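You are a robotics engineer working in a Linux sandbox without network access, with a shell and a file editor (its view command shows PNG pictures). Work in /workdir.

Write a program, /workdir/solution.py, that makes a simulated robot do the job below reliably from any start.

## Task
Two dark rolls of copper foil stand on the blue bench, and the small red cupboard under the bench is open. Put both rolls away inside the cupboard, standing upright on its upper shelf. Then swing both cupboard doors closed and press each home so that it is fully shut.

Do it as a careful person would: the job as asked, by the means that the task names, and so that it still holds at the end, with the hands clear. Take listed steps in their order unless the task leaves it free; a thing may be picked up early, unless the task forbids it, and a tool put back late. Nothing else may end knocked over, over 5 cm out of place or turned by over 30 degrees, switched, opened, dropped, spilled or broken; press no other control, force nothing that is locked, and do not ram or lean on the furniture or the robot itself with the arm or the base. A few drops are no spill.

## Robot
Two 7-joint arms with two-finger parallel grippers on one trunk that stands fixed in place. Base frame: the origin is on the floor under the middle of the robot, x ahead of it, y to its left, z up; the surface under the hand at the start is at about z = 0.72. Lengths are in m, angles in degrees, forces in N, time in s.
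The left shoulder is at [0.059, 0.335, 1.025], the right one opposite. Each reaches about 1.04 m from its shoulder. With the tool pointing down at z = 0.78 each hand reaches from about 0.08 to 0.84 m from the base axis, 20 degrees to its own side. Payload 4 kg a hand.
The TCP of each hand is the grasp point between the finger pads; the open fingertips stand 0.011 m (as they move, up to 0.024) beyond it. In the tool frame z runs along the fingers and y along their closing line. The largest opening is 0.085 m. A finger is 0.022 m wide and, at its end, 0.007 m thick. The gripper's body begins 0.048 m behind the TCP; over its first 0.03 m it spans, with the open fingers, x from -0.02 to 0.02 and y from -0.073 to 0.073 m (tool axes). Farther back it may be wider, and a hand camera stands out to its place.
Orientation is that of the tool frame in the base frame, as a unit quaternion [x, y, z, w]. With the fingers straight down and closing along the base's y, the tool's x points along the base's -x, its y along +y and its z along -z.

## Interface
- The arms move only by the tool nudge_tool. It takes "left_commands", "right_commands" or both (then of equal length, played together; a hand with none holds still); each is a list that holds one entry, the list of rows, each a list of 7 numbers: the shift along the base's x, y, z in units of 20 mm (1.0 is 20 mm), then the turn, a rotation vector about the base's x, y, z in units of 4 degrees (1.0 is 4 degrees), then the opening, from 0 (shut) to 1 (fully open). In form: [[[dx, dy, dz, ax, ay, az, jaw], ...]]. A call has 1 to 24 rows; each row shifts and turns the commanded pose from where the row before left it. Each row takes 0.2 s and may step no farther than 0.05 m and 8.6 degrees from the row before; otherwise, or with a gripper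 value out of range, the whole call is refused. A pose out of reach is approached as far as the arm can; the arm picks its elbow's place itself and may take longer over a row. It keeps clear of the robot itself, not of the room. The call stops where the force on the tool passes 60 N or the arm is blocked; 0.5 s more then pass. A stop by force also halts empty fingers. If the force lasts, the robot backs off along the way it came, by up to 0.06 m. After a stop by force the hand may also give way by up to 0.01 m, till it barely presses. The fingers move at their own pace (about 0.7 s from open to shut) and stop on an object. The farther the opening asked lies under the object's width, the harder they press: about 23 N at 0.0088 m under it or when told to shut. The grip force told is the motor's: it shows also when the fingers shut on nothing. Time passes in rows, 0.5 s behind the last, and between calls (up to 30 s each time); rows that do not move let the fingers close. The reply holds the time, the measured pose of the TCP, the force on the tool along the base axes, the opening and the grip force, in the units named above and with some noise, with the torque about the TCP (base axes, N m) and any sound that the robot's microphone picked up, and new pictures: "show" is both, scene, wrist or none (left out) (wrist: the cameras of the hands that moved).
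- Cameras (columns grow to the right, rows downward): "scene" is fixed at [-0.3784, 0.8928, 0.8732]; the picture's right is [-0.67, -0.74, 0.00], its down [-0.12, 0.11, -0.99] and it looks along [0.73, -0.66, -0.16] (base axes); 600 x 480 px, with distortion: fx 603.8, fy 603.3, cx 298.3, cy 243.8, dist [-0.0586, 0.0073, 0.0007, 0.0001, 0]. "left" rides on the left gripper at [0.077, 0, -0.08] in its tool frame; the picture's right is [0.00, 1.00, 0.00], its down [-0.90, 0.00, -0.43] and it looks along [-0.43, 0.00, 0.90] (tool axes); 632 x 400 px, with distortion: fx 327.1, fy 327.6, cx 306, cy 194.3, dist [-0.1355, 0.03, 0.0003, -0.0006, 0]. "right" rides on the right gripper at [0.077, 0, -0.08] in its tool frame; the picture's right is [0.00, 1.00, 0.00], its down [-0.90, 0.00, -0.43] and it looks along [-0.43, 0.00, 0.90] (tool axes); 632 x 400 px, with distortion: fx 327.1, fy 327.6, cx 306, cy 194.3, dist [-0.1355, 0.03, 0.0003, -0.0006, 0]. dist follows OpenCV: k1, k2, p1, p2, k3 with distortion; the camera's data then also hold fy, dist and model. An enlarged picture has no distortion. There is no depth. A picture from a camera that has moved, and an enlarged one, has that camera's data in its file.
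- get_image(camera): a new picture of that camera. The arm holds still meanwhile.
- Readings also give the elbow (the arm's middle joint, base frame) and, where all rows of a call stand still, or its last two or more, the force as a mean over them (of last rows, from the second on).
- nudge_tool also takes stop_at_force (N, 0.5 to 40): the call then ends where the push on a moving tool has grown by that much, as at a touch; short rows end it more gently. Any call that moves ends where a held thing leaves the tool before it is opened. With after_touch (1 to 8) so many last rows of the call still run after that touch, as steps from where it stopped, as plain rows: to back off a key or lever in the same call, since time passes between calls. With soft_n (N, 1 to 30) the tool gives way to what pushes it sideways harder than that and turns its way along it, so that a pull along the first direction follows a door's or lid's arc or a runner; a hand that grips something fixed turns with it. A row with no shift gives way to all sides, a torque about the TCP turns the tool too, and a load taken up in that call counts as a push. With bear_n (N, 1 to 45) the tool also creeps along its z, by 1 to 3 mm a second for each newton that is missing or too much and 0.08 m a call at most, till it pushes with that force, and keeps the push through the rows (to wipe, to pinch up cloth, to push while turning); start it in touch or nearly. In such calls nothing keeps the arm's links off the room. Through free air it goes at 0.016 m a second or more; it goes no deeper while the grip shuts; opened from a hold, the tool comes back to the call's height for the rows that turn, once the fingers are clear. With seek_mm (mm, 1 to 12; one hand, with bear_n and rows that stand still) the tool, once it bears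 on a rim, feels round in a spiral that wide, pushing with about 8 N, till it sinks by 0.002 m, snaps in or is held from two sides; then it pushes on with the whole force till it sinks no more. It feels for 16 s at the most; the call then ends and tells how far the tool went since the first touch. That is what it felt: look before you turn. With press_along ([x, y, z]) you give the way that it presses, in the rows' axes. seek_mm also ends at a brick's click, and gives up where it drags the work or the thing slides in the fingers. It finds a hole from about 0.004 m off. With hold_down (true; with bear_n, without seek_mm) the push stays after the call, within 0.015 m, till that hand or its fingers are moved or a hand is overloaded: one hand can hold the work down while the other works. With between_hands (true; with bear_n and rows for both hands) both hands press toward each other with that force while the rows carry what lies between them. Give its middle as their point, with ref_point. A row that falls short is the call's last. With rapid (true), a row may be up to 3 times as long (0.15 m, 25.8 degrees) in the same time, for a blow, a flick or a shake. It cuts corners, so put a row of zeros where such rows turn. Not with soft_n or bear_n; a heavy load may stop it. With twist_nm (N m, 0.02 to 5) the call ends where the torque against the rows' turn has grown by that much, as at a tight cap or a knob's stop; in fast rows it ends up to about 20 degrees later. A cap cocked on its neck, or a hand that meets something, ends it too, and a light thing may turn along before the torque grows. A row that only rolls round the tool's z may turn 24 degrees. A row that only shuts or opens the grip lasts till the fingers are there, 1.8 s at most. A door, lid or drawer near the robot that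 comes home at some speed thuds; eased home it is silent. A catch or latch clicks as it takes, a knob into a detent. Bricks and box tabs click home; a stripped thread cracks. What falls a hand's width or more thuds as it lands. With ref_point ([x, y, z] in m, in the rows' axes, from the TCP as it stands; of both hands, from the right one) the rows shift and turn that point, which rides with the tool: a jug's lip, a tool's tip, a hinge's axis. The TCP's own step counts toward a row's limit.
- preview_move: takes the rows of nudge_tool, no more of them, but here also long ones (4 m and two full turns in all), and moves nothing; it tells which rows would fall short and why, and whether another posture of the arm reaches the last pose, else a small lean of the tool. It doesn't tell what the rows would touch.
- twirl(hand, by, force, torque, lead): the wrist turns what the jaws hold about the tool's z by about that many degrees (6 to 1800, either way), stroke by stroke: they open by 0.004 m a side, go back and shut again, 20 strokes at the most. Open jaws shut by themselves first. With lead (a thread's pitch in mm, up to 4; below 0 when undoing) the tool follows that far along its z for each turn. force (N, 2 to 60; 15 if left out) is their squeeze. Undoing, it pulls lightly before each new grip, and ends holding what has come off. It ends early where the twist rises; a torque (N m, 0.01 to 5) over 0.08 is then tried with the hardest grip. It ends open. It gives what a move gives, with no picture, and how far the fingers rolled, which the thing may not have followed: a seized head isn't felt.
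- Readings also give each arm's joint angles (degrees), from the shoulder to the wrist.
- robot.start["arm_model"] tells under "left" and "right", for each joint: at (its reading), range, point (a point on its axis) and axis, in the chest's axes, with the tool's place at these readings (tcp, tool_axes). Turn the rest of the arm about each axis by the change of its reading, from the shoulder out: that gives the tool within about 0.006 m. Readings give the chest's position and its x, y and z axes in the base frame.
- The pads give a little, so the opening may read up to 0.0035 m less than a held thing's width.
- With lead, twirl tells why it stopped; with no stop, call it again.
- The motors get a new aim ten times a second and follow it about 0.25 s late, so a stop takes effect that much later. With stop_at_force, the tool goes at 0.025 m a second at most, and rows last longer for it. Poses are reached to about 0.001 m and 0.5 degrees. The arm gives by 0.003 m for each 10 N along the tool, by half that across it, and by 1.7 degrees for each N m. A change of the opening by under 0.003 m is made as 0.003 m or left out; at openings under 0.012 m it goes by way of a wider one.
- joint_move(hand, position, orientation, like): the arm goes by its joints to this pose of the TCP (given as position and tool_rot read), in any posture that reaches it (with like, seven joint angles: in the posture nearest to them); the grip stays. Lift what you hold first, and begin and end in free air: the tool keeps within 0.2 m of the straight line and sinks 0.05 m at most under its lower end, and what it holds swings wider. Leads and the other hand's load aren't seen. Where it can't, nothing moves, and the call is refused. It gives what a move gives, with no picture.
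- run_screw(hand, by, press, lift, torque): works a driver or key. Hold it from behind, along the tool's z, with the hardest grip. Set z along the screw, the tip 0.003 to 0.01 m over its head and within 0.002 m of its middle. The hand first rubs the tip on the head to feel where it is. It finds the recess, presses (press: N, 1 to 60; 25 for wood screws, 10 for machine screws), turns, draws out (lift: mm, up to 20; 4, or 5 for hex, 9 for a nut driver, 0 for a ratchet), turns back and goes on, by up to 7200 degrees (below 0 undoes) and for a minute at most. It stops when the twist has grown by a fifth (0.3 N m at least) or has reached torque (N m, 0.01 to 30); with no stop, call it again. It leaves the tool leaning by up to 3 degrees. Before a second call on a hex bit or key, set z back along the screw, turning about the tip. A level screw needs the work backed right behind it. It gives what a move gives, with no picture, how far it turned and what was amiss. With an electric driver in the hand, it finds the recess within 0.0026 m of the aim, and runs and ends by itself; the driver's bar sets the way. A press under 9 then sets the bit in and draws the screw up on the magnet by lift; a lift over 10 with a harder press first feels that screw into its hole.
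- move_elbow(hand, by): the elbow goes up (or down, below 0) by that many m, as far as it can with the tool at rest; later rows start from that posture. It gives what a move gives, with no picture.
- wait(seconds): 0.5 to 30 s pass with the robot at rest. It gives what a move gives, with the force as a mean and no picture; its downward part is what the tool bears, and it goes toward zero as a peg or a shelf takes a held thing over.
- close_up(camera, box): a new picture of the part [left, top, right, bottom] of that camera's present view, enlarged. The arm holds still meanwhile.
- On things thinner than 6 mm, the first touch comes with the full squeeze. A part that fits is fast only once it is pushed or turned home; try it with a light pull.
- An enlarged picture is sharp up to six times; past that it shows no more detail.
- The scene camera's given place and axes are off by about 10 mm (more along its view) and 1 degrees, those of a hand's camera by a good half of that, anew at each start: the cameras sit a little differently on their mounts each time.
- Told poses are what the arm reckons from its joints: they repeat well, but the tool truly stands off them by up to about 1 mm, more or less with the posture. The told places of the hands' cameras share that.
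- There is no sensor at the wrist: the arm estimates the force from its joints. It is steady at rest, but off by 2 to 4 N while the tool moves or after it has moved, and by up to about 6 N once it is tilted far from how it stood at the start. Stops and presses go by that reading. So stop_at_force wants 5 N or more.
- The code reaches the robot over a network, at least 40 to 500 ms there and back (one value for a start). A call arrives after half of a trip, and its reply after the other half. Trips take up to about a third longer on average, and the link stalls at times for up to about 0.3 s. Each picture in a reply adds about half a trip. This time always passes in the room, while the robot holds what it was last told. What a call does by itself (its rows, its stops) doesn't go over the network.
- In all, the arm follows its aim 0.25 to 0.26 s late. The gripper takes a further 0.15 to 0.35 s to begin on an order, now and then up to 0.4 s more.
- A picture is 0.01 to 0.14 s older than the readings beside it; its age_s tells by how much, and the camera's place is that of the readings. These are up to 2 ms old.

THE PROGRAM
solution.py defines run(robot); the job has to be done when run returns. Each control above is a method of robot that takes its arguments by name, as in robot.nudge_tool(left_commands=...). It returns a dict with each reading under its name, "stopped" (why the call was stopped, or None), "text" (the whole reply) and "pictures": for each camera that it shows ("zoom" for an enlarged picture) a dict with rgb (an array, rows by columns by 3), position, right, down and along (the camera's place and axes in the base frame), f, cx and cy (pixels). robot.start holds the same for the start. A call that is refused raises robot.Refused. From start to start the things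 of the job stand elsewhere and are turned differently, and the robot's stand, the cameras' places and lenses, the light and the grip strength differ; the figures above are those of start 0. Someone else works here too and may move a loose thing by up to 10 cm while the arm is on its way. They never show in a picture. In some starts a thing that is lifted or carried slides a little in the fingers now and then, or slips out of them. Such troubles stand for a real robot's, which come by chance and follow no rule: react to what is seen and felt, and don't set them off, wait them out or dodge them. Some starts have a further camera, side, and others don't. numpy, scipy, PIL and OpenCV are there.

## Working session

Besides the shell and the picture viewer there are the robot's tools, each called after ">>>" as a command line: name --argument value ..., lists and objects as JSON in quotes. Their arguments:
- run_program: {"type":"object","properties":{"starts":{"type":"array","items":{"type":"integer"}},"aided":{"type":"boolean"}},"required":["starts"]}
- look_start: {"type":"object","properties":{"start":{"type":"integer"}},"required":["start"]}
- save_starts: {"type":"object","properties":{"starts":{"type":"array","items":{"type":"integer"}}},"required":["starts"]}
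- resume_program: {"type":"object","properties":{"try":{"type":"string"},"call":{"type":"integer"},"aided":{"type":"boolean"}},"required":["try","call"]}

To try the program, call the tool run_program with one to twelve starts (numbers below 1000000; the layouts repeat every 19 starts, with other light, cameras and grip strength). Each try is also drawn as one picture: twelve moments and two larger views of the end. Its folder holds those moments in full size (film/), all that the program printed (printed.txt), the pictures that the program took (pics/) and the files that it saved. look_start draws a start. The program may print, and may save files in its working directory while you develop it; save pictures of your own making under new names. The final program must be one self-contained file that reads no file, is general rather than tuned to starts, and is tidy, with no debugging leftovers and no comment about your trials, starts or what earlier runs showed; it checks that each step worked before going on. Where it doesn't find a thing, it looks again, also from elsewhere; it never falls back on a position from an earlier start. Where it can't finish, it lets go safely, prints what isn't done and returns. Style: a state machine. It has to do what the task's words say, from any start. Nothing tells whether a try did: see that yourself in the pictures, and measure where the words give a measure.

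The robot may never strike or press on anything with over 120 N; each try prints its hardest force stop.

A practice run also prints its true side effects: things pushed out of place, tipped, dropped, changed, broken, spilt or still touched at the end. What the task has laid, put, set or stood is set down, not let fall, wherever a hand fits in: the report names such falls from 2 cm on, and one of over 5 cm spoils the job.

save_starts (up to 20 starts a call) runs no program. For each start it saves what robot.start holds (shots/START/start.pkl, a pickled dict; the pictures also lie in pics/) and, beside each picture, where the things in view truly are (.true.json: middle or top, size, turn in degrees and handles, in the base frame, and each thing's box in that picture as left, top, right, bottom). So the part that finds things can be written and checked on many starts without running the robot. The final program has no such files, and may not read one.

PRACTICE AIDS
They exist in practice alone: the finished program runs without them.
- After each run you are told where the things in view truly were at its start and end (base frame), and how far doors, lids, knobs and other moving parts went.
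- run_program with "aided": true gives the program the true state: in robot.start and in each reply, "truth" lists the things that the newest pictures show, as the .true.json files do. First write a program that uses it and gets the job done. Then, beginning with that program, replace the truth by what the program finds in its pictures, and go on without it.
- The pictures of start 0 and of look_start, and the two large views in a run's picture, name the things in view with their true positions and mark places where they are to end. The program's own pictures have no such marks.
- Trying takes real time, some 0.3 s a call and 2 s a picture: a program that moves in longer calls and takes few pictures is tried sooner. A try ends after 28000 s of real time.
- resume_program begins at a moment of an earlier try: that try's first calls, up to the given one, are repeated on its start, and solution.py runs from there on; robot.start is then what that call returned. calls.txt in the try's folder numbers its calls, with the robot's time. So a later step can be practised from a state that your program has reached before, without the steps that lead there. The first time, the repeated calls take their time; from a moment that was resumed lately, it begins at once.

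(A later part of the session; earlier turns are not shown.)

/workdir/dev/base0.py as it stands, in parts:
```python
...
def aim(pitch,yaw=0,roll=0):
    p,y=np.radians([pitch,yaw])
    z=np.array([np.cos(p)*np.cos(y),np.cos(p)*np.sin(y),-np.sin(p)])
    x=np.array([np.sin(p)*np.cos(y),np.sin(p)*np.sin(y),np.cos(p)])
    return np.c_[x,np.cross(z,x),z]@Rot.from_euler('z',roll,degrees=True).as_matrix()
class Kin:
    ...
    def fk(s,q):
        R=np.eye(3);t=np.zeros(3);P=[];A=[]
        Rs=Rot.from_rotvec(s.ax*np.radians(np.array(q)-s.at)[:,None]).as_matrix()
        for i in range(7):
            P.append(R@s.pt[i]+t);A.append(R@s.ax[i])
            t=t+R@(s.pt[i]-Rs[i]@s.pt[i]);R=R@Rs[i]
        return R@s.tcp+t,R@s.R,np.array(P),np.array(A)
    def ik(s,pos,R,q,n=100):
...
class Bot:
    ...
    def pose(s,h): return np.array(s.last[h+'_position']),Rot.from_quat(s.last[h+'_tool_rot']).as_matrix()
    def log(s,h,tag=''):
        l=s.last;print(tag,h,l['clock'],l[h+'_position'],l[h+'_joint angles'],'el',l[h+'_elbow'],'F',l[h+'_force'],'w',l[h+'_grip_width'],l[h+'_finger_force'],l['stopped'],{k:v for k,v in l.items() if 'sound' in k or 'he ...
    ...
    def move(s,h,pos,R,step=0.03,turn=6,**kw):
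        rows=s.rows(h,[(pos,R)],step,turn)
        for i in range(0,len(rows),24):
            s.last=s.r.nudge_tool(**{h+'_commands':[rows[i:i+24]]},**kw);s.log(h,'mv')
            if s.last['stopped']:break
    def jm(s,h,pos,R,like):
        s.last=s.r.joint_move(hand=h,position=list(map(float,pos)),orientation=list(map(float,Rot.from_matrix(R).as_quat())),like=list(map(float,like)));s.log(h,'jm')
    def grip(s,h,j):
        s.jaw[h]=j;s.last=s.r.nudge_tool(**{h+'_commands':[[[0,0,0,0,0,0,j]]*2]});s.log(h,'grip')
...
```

```bash
cd /workdir/dev; cat > e3.py <<'E'
SG={'left':1,'right':-1}
def posture(k,sg,pos,R):
    w=np.array(pos)-.3095*R[:,2]-k.pt[1];d=min(np.linalg.norm(w),.73)
    q4=np.degrees(np.arccos(np.clip((d*d-.4208**2-.3143**2)/(2*.4208*.3143),-1,1)))
    a=np.degrees(np.arctan2(.3143*np.sin(np.radians(q4)),.4208+.3143*np.cos(np.radians(q4))))
    q=np.array([-sg*np.degrees(np.arctan2(w[1],w[0])),np.degrees(np.arctan2(np.hypot(w[0],w[1]),w[2]))-a,0,q4,0,0,0])
    M=k.fk(q)[1].T@R;e=Rot.from_matrix(M).as_euler('ZYZ',degrees=True)
    q[4:]=[sg*e[0],-e[1],sg*e[2]]
    return k.ik(np.array(pos),R,q)[0]
def run(robot):
    b=Bot(robot);K={h:Kin(robot.start,h) for h in SG};LOG=[]
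    def look(h,tag):
        r=robot.get_image(camera=h);LOG.append((tag,h,r['pictures'][h],r.get('truth'),b.pose(h),b.last[h+'_grip_width']));pickle.dump(LOG,open('log.pkl','wb'))
        print('LOOK',tag,[(t['centre'],t['tilt']) for t in r['truth'] if 'roll of' in t['name']],[t['now'] for t in r['truth'] if 'door' in t['name']])
        return r['truth']
    def goto(h,pos,R): b.jm(h,pos,R,posture(K[h],SG[h],pos,R))
    def park(h): goto(h,[.60,SG[h]*.33,1.12],aim(48))
    def extra(): print('   ',[l for l in b.last['text'].split('\n') if not l.startswith(('left','right','chest','clock','head'))])
    T=robot.start['truth']
    pv=[t['pivot'] for t in T if t['name'].startswith('left red')][0];o=np.array([pv[0],pv[1]-.194,0]);e=o[0]-.08
    for h in SG:
        p,R=b.pose(h);b.move(h,[p[0],p[1],1.03],R);park(h);T=look(h,'survey')
    h='left' if o[1]<0.03 else 'right'
    goto(h,[.44,0.02,.90],aim(48));look(h,'cup');park(h)
    G=32
    for n in range(2):
        rolls=[np.array(t['centre']) for t in look('left','survey')+look('right','survey') if 'roll of' in t['name'] and t['centre'][2]>.7]
        c=min(rolls,key=lambda r:r[0])
        if n==0:h='left' if c[1]>=max(r[1] for r in rolls) else 'right'
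        else:h='left' if h=='right' else 'right'
        sg=SG[h]
        for it in range(3):
            yaw=np.clip(np.degrees(np.arctan2(c[1]-sg*.2,c[0])),-35,35)*.7;d=aim(0,yaw)[:,2]
            g=np.array([c[0],c[1],.72+.056]);pre=g-.05*d+[0,0,.085]
            if it==0:goto(h,pre+[0,0,.08],aim(G+8,yaw));look(h,'over')
            b.move(h,pre,aim(G,yaw))
            c2=min([np.array(t['centre']) for t in look(h,'pre') if 'roll of' in t['name']],key=lambda r:np.linalg.norm(r-c))
            if np.linalg.norm(c2-c)<.003:break
            c=c2
        b.move(h,g,aim(G,yaw),step=.02);look(h,'at')
        b.grip(h,0);look(h,'held')
        b.move(h,g+[0,0,.11],aim(G,yaw),step=.02);extra();look(h,'held')
        yaw=-5*sg;d=aim(0,yaw)[:,2];Tt=o+[.09,sg*.064,.408];E=Tt-.105*d+[0,0,.035];lane=o[1]-sg*.03
        b.move(h,[e-.02,lane,.88],aim(42,yaw));extra();look(h,'held')
        for p,R in [([e-.065,lane,.85],aim(45,yaw)),([e-.08,lane,.72],aim(55,yaw)),([e-.075,(lane+E[1])/2,.55],aim(55,yaw)),([e-.03,E[1],.48],aim(46,yaw)),(E,aim(G,yaw))]:
            b.move(h,p,R);extra()
        look(h,'held')
        b.move(h,Tt+[0,0,.022],aim(G,yaw),step=.02);look(h,'held')
        b.move(h,Tt-[0,0,.015],aim(G,yaw),step=.002,stop_at_force=7);extra();look(h,'held')
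        b.last=robot.wait(seconds=.5);b.log(h,'wait')
        b.grip(h,1);extra();look(h,'released')
        b.move(h,E,aim(G,yaw),step=.02);look(h,'placed')
        for p,R in [([e-.065,lane,.85],aim(45,yaw)),([e-.08,lane,.72],aim(55,yaw)),([e-.075,(lane+E[1])/2,.55],aim(55,yaw)),([e-.03,E[1],.48],aim(46,yaw))][::-1]:
            b.move(h,p,R)
        b.move(h,[e-.03,lane,.95],aim(48,yaw))
        park(h)
    for h,sg in SG.items():
        def dp(th,off=0):
            f=th/100;t=np.radians(th);R=aim(22+8*f,sg*(-32-38*f),sg*90)
            u=np.array([-np.sin(t),-sg*np.cos(t),0]);n=np.array([np.cos(t),-sg*np.sin(t),0])
            return o+[0,sg*.194,.545+.025*f]+.155*u-(.0125+off)*n-.013*R[:,2],R
        b.grip(h,0)
        p,R=dp(100,.035);goto(h,p+[-.02,0,.33],aim(50,-70*sg,90*sg));look(h,'doorhigh')
        b.move(h,p+[-.02,0,.15],R);look(h,'doormid');b.move(h,p,R);look(h,'door')
        for th in range(100,9,-15):
            b.move(h,*dp(th),step=.01);extra();look(h,'door')
        p,R=dp(0,-.015)
        b.move(h,p,R,step=.003,stop_at_force=15);extra();look(h,'doorpress');print('nominal',dp(0)[0])
        b.move(h,*dp(0,.04));extra();look(h,'doorback')
        b.move(h,*dp(30,.01));look(h,'doorback');b.move(h,*dp(65,.01));look(h,'doorback')
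        p,R=dp(65,.01);b.move(h,p+[-.02,0,.33],aim(50,-70*sg,90*sg));park(h)
    goto(h,[.44,0.02,.90],aim(48));look(h,'cupshut');park(h)
E
cat base0.py e3.py > ../solution.py
```

```text
(no output)
```

>>> run_program --starts '[0]' --aided true

```text
start 0: the program ran to its end; ended at 272 s after 144 calls; force stops 0; side effects: none; picture: runs/005_start0/film.png
truly, at the start (base frame, m): roll of copper foil middle [0.675, 0.201, 0.762], turned -23.0 degrees; roll of copper foil middle [0.673, -0.243, 0.762], turned -160.0 degrees; left red cupboard door middle [0.483, 0.222, 0.341], turned to 100.0 degrees (shut 0.0, open 105.0); right red cupboard door middle [0.483, -0.182, 0.341], turned to 100.0 degrees (shut 0.0, open 105.0); bench scale tare button middle [0.804, -0.295, 0.739], slid to -0.0 (shut 0.0, open 0.002); masking tape middle [0.66, 0.002, 0.652], turned -78.0 degrees; bench scale middle [0.89, -0.24, 0.729], turned -90.0 degrees; masking tape middle [0.66, 0.169, 0.652], turned -77.0 degrees; pliers middle [0.872, -0.083, 0.728], turned 5.0 degrees; untrimmed flask shell middle [0.852, -0.513, 0.903], turned -110.0 degrees; gasket ring middle [0.825, 0.2, 0.728]; gasket ring middle [0.822, 0.12, 0.727]; gasket ring middle [0.829, 0.042, 0.727]; gasket pick middle [0.807, 0.348, 0.728], turned -86.0 degrees
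truly, at the end (base frame, m): roll of copper foil middle [0.671, -0.043, 0.394], turned -152.0 degrees; left red cupboard door middle [0.589, 0.117, 0.341], turned to -0.0 degrees (shut 0.0, open 105.0); right red cupboard door middle [0.589, -0.077, 0.341], turned to -0.0 degrees (shut 0.0, open 105.0); sprue middle [0.86, -0.49, 1.102], turned -110.0 degrees; untrimmed flask shell middle [0.852, -0.513, 0.903], turned -110.0 degrees; bench scale tare button middle [0.804, -0.295, 0.739], slid to -0.0 (shut 0.0, open 0.002); gasket pick middle [0.807, 0.348, 0.728], turned -86.0 degrees
truly, parts that move: left red cupboard door turns from 0 (shut) to 105 (open) degrees: 100 at the start, -0 to 100 on the way, -0 at the end; right red cupboard door turns from 0 (shut) to 105 (open) degrees: 100 at the start, -0 to 100 on the way, -0 at the end; bench scale tare button slides from 0 (shut) to 2 (open) mm: -0 at the start, -0 to -0 on the way, -0 at the end; stop button of the foil press slides from 0 (shut) to 6 (open) mm: -0 at the start, -0 to -0 on the way, -0 at the end; stamp button of the foil press slides from 0 (shut) to 6 (open) mm: -0 at the start, -0 to -0 on the way, -0 at the end; dwell switch of the foil press turns from 0 (shut) to 90 (open) degrees: 0 at the start, 0 to 0 on the way, 0 at the end; power switch of the foil press turns from 0 (shut) to 90 (open) degrees: 90 at the start, 90 to 90 on the way, 90 at the end; heat switch of the foil press turns from 0 (shut) to 90 (open) degrees: 90 at the start, 90 to 90 on the way, 90 at the end
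58] [-12.9, 111.0, -29.4, 111.3, 34.9, -74.8, 143.6] el [0.4431, -0.424, 0.8771] F [0.6, -0.6, -0.9] w 0.0 18.3 None {}
    []
LOOK door [([0.67, 0.084, 0.394], 0), ([0.671, -0.043, 0.394], 0)] [-0.0, 23.9]
mv right 231.4 [0.5309, -0.0313, 0.5523] [-7.2, 111.7, -32.4, 105.8, 29.0, -78.6, 140.3] el [0.4479, -0.386, 0.872] F [0.6, -0.6, 1.8] w 0.0 18.6 None {'heard': 'click'}
    ['heard: click']
LOOK door [([0.67, 0.084, 0.394], 0), ([0.671, -0.043, 0.394], 0)] [-0.0, 0.0]
mv right 234.6 [0.5545, -0.0268, 0.5502] [-6.2, 111.4, -34.8, 102.8, 25.8, -77.2, 139.7] el [0.4501, -0.379, 0.874] F [-2.4, 2.1, 0.1] w 0.0 18.7 stopped in row 12 (right hand): the force on the tool changed by as much as was asked; the commanded pose now lies on the row's line, as far along as the tool got {}
    ["stopped in row 12 (right hand): the force on the tool changed by as much as was asked; the commanded pose now lies on the row's line, as far along as the tool got"]
LOOK doorpress [([0.67, 0.084, 0.394], 0), ([0.671, -0.043, 0.394], 0)] [-0.0, -0.0]
nominal [ 0.5573 -0.0254  0.5499]
mv right 235.7 [0.5182, -0.0263, 0.5516] [-3.3, 113.9, -32.8, 106.1, 26.0, -86.1, 139.7] el [0.445, -0.3578, 0.8579] F [2.0, 0.3, 0.7] w 0.0 18.6 None {}
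    []
LOOK doorback [([0.67, 0.084, 0.394], 0), ([0.671, -0.043, 0.394], 0)] [-0.0, -0.0]
mv right 237.6 [0.4745, -0.0583, 0.5577] [-8.5, 108.3, -22.4, 114.3, 35.7, -81.0, 137.8] el [0.4549, -0.3948, 0.895] F [1.0, 0.7, -0.1] w 0.0 18.4 None {}
LOOK doorback [([0.67, 0.084, 0.394], 0), ([0.671, -0.043, 0.394], 0)] [-0.0, -0.0]
mv right 239.2 [0.4241, -0.1392, 0.5669] [-18.0, 100.7, -5.6, 118.8, 57.9, -74.4, 131.8] el [0.4521, -0.4629, 0.9471] F [0.6, -0.5, 1.2] w 0.0 18.0 None {}
LOOK doorback [([0.67, 0.084, 0.394], 0), ([0.671, -0.043, 0.394], 0)] [-0.0, -0.0]
mv right 243.6 [0.4032, -0.1388, 0.8964] [-18.4, 22.5, -24.2, 134.3, 105.7, -28.5, 45.4] el [0.208, -0.3862, 1.415] F [1.6, -0.6, -1.1] w 0.0 18.2 None {}
jm right 258.3 [0.5994, -0.3301, 1.1196] [-29.2, 6.1, -32.3, 102.4, -170.9, -30.5, 172.1] el [0.0931, -0.3559, 1.444] F [0.7, 0.9, 0.5] w 0.0 18.5 None {}
jm right 265.1 [0.4397, 0.0202, 0.8996] [61.8, 30.2, -2.4, 115.0, -106.1, -39.8, 54.4] el [0.165, -0.146, 1.3881] F [2.3, 0.1, 1.3] w 0.0 18.7 None {}
LOOK cupshut [([0.67, 0.084, 0.394], 0), ([0.671, -0.043, 0.394], 0)] [-0.0, -0.0]
jm right 272.0 [0.5996, -0.3299, 1.1199] [-23.1, 5.6, -25.2, 102.5, -173.8, -30.4, 174.4] el [0.093, -0.35, 1.4439] F [2.1, 1.7, 1.9] w 0.0 18.2 None {}
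```

```bash
cd /workdir/dev; grep -v '^    \[\]' ../runs/005_start0/printed.txt | sed -E 's/ el \[[^]]*\]//; s/None \{\}//; s/: the force on the tool changed.*got//' | cut -c1-170 | sed -n '12,46p;78,112p'
```

```text
jm right 47.0 [0.6231, -0.2406, 0.9407] [16.0, 24.7, -0.9, 123.6, -42.9, -22.1, 28.1] F [1.4, 1.4, 0.3] w 0.0853 0.1 
LOOK over [([0.675, 0.201, 0.762], 0), ([0.673, -0.243, 0.762], 0)] [100.0, 100.0]
mv right 48.4 [0.6228, -0.2412, 0.8614] [11.9, 42.7, -8.9, 131.3, -26.4, -54.7, 9.8] F [1.7, 0.2, 1.4] w 0.0853 0.0 
LOOK pre [([0.675, 0.201, 0.762], 0), ([0.673, -0.243, 0.762], 0)] [100.0, 100.0]
mv right 50.1 [0.6731, -0.2433, 0.7756] [10.2, 57.6, -7.1, 120.8, -20.3, -58.2, 7.6] F [2.0, -1.2, 1.6] w 0.0853 0.1 
LOOK at [([0.675, 0.201, 0.762], 0), ([0.673, -0.243, 0.762], 0)] [100.0, 100.0]
grip right 52.1 [0.6728, -0.2433, 0.776] [10.2, 57.5, -7.1, 120.8, -20.3, -58.2, 7.6] F [2.2, -0.9, 1.6] w 0.0596 22.4 
LOOK held [([0.675, 0.201, 0.762], 0), ([0.673, -0.243, 0.762], 0)] [100.0, 100.0]
mv right 54.0 [0.6726, -0.2433, 0.8851] [11.3, 40.0, -5.7, 122.6, -25.8, -43.1, 13.0] F [2.1, 1.3, -0.5] w 0.0596 22.8 
LOOK held [([0.675, 0.201, 0.762], 0), ([0.673, -0.242, 0.871], 0)] [100.0, 100.0]
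mv right 57.1 [0.4795, 0.0499, 0.88] [53.5, 37.8, -11.9, 113.3, -85.7, -45.3, 42.0] F [3.3, -1.3, -2.8] w 0.0596 22.6 
LOOK held [([0.675, 0.201, 0.762], 0), ([0.477, 0.05, 0.867], 10)] [100.0, 100.0]
mv right 58.4 [0.4354, 0.0491, 0.8503] [56.6, 39.4, -13.5, 116.4, -86.7, -46.3, 37.1] F [1.4, -0.2, 0.5] w 0.0596 22.9 
mv right 60.0 [0.4193, 0.0505, 0.7202] [53.9, 54.4, -14.0, 113.4, -77.3, -41.1, 26.7] F [2.1, 0.8, -1.7] w 0.0596 22.4 
mv right 61.7 [0.4252, -0.0015, 0.5499] [48.9, 79.1, -12.3, 110.4, -48.8, -50.0, 2.1] F [0.3, 1.0, -0.1] w 0.0596 22.4 
mv right 63.1 [0.4697, -0.0531, 0.4794] [46.0, 93.6, -6.8, 104.6, -36.9, -62.1, -7.8] F [2.3, -1.5, -1.0] w 0.0596 22.0 
mv right 64.5 [0.5659, -0.0532, 0.4428] [45.0, 104.7, -1.0, 85.1, -37.1, -65.9, -5.9] F [0.8, 0.2, 0.0] w 0.0596 22.4 
LOOK held [([0.675, 0.201, 0.762], 0), ([0.566, -0.052, 0.429], 1)] [100.0, 100.0]
mv right 66.4 [0.6689, -0.0443, 0.4304] [39.1, 106.2, 3.4, 68.2, -35.4, -51.7, 0.6] F [0.0, 1.4, 0.7] w 0.0596 23.5 
LOOK held [([0.675, 0.201, 0.762], 0), ([0.669, -0.043, 0.417], 0)] [100.0, 100.0]
mv right 70.3 [0.6716, -0.0433, 0.408] [39.0, 109.7, 3.5, 62.8, -36.4, -50.2, 2.0] F [2.9, 0.6, 1.6] w 0.0596 22.6 stopped in row 16 (right hand) {}
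    ["stopped in row 16 (right hand)"]
LOOK held [([0.675, 0.201, 0.762], 0), ([0.672, -0.042, 0.394], 0)] [100.0, 100.0]
wait right 71.5 [0.671, -0.044, 0.4081] [39.0, 109.7, 3.5, 63.0, -36.3, -50.4, 1.8] F [3.2, 0.8, 1.2] w 0.0596 23.1 
grip right 73.0 [0.671, -0.044, 0.4081] [39.0, 109.7, 3.5, 63.0, -36.3, -50.4, 1.8] F [3.1, 0.2, 1.3] w 0.0853 0.0 
LOOK released [([0.675, 0.201, 0.762], 0), ([0.671, -0.043, 0.394], 0)] [100.0, 100.0]
mv right 75.1 [0.5647, -0.0529, 0.4425] [45.5, 105.1, -0.7, 85.0, -37.4, -66.4, -6.6] F [1.0, -0.1, 1.8] w 0.0853 0.2 
LOOK placed [([0.675, 0.201, 0.762], 0), ([0.671, -0.043, 0.394], 0)] [100.0, 100.0]
mv right 76.6 [0.4701, -0.0536, 0.4802] [46.3, 93.8, -6.5, 104.7, -36.7, -62.7, -8.5] F [3.5, -0.9, 0.3] w 0.0853 0.1 
mv right 78.1 [0.4243, -0.0011, 0.5498] [49.3, 79.0, -12.0, 110.3, -49.1, -49.5, 2.0] F [3.6, -0.8, 0.8] w 0.0853 0.0 
mv right 79.9 [0.42, 0.0497, 0.7209] [54.3, 53.7, -12.5, 113.5, -77.7, -38.9, 27.4] F [2.2, 0.5, 0.9] w 0.0853 0.0 
mv right 81.5 [0.4359, 0.0498, 0.8499] [58.2, 39.4, -11.4, 116.3, -87.1, -45.3, 36.9] F [0.6, 0.0, 2.1] w 0.0853 0.1 
mv right 82.9 [0.4693, 0.0498, 0.9496] [49.5, 28.1, -15.6, 107.6, -108.3, -44.2, 68.8] F [0.7, 0.4, 0.9] w 0.0853 0.0 
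jm right 88.9 [0.6002, -0.3298, 1.1206] [-27.9, 6.2, -30.8, 101.9, -171.9, -31.1, 173.2] F [2.9, 0.8, 2.3] w 0.0853 0.1 
LOOK survey [([0.675, 0.201, 0.762], 0), ([0.671, -0.043, 0.394], 0)] [100.0, 100.0]
mv left 129.7 [0.4201, -0.0094, 0.7199] [51.5, 53.0, -12.3, 120.3, -68.1, -40.2, 18.4] F [0.5, 0.6, -1.3] w 0.0853 0.1 
mv left 131.3 [0.4358, -0.0102, 0.85] [55.4, 37.1, -11.2, 123.2, -80.3, -44.1, 30.7] F [1.5, 0.4, -2.3] w 0.0853 0.0 
mv left 132.8 [0.4697, -0.0107, 0.9503] [47.4, 24.4, -13.6, 113.5, -106.4, -40.1, 67.5] F [-0.1, -0.4, -2.3] w 0.0853 0.0 
jm left 138.9 [0.6004, 0.3297, 1.1198] [-26.6, 6.1, -29.4, 102.1, -172.0, -30.9, 173.2] F [1.5, 0.6, -1.6] w 0.0853 0.0 
grip left 140.7 [0.6003, 0.3298, 1.1198] [-26.6, 6.1, -29.4, 102.1, -172.0, -30.9, 173.2] F [1.3, 0.6, -1.5] w 0.0 17.7 
jm left 156.4 [0.4118, 0.2985, 0.907] [-28.2, 22.5, 0.9, 126.5, 126.7, -53.0, 50.4] F [0.9, 1.1, -0.6] w 0.0 17.3 
LOOK doorhigh [([0.67, 0.084, 0.394], 0), ([0.671, -0.043, 0.394], 0)] [100.0, 100.0]
mv left 158.6 [0.4121, 0.2987, 0.7256] [-45.4, 67.2, -6.1, 121.5, 108.2, -52.0, 97.6] F [0.4, -1.4, -1.1] w 0.0 17.2 
LOOK doormid [([0.67, 0.084, 0.394], 0), ([0.671, -0.043, 0.394], 0)] [100.0, 100.0]
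mv left 160.5 [0.431, 0.2971, 0.577] [-43.5, 88.6, -6.2, 103.5, 106.6, -50.1, 101.1] F [0.0, -0.4, -0.7] w 0.0 17.3 
LOOK door [([0.67, 0.084, 0.394], 0), ([0.671, -0.043, 0.394], 0)] [100.0, 100.0]
mv left 162.0 [0.4262, 0.2646, 0.5764] [-42.6, 89.8, -9.3, 107.1, 101.1, -46.0, 106.8] F [0.7, 0.0, 0.5] w 0.0 17.2 
LOOK door [([0.67, 0.084, 0.394], 0), ([0.671, -0.043, 0.394], 0)] [99.2, 100.0]
mv left 163.7 [0.4195, 0.223, 0.5724] [-44.5, 95.2, -14.4, 113.4, 85.0, -42.6, 123.5] F [0.1, 0.2, -0.6] w 0.0 17.5 
LOOK door [([0.67, 0.084, 0.394], 0), ([0.671, -0.043, 0.394], 0)] [84.3, 100.0]
mv left 165.4 [0.4246, 0.1822, 0.5693] [-42.6, 101.4, -17.6, 116.6, 69.8, -47.0, 138.2] F [-0.3, 0.4, -0.5] w 0.0 17.6 
LOOK door [([0.67, 0.084, 0.394], 0), ([0.671, -0.043, 0.394], 0)] [69.5, 100.0]
mv left 167.1 [0.4383, 0.1444, 0.5635] [-37.7, 106.8, -21.3, 117.8, 56.6, -54.0, 147.1] F [0.4, 0.6, 0.7] w 0.0 16.9 
LOOK door [([0.67, 0.084, 0.394], 0), ([0.671, -0.043, 0.394], 0)] [55.3, 100.0]
mv left 168.8 [0.4626, 0.1127, 0.5604] [-30.3, 110.5, -24.6, 116.2, 48.3, -63.3, 148.8] F [-0.3, 0.9, -0.7] w 0.0 17.2 
LOOK door [([0.67, 0.084, 0.394], 0), ([0.671, -0.043, 0.394], 0)] [40.0, 100.0]
mv left 170.6 [0.495, 0.0862, 0.5564] [-20.4, 110.6, -26.7, 112.7, 40.6, -71.5, 144.2] F [1.4, -0.1, 0.1] w 0.0 17.4 
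LOOK door [([0.67, 0.084, 0.394], 0), ([0.671, -0.043, 0.394], 0)] [24.1, 100.0]
mv left 172.1 [0.5307, 0.071, 0.5527] [-14.5, 111.4, -30.0, 108.1, 34.0, -76.0, 141.5] F [1.2, 0.6, -1.2] w 0.0 17.2 None {'heard': 'click'}
    ['heard: click']
LOOK door [([0.67, 0.084, 0.394], 0), ([0.671, -0.043, 0.394], 0)] [-0.0, 100.0]
mv left 175.5 [0.5547, 0.0667, 0.5505] [-12.8, 111.2, -32.3, 105.1, 30.6, -75.3, 140.0] F [-1.8, 0.5, -0.8] w 0.0 17.2 stopped in row 14 (left hand) {}
    ["stopped in row 14 (left hand)"]
LOOK doorpress [([0.67, 0.084, 0.394], 0), ([0.671, -0.043, 0.394], 0)] [-0.0, 100.0]
nominal [0.5573 0.0654 0.5499]
mv left 176.9 [0.5186, 0.0664, 0.5501] [-9.6, 113.9, -29.6, 108.4, 30.6, -85.4, 140.0] F [0.3, 1.5, -1.2] w 0.0 17.8 
LOOK doorback [([0.67, 0.084, 0.394], 0), ([0.671, -0.043, 0.394], 0)] [-0.0, 100.0]
mv left 178.2 [0.4739, 0.099, 0.5574] [-14.3, 107.8, -18.1, 115.4, 41.6, -80.4, 136.9] F [1.0, 1.7, 0.0] w 0.0 17.7 
LOOK doorback [([0.67, 0.084, 0.394], 0), ([0.671, -0.043, 0.394], 0)] [-0.0, 100.0]
mv left 179.7 [0.4237, 0.1787, 0.5678] [-23.2, 98.9, -2.2, 118.3, 63.8, -72.7, 129.2] F [-1.1, 0.4, -0.5] w 0.0 17.9 
```

View /workdir/runs/005_start0/film.png

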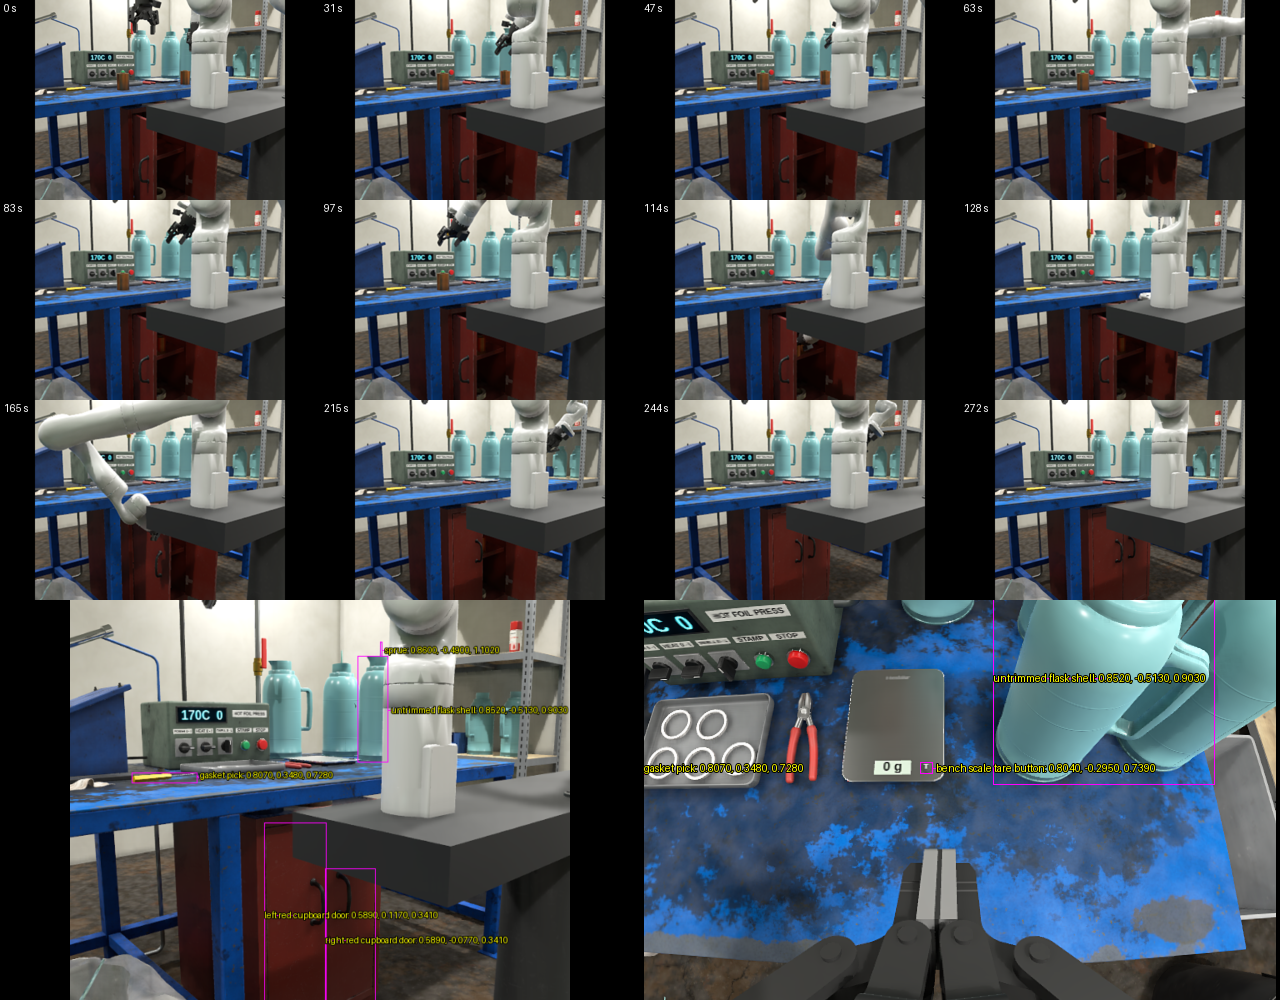

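```bash
cd /workdir/dev; python3 - <<'E'
s=open('e3.py').read()
s=s.replace("    q[4:]=[sg*e[0],-e[1],sg*e[2]]\n","    a=np.array([sg*e[0],-e[1],sg*e[2]]);c=(np.array([sg*e[0]+180,e[1],sg*e[2]+180])+180)%360-180\n    q[4:]=a if abs(a).max()<135 or abs(a).max()<abs(c).max() else c\n")
s=s.replace("def park(h): goto(h,[.60,SG[h]*.33,1.12],aim(48))","def park(h): goto(h,[.46,SG[h]*.58,1.05],aim(35,30*SG[h]))\n    def sv(h):\n        goto(h,[.57,SG[h]*.22,1.12],aim(46));T=look(h,'survey');park(h);return T")
s=s.replace("park(h);T=look(h,'survey')","T=sv(h)")
s=s.replace("in look('left','survey')+look('right','survey') if","in (T+look('left','parked') if n==0 else sv('left')+sv('right')) if")
s=s.replace("b.move(h,*dp(th),step=.01);extra();look(h,'door')","b.move(h,*dp(th),step=.01)")
s=s.replace("b.move(h,*dp(30,.01));look(h,'doorback');","b.move(h,*dp(30,.01));").replace(";look(h,'doormid')","")
s=s.replace("    def extra(): print('   ',[l for l in b.last['text'].split('\\n') if not l.startswith(('left','right','chest','clock','head'))])","    def extra():\n        x=[l for l in b.last['text'].split('\\n') if not l.startswith(('left','right','chest','clock','head '))]\n        if x:print('   EXTRA',x)")
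s+="    print('.'*3000)\n"
open('e3.py','w').write(s)
E
sed -i "s/    print('.'\*3000)/    print(' '*2500+'done')/" e3.py
cat base0.py e3.py > ../solution.py
```

```text
(no output)
```

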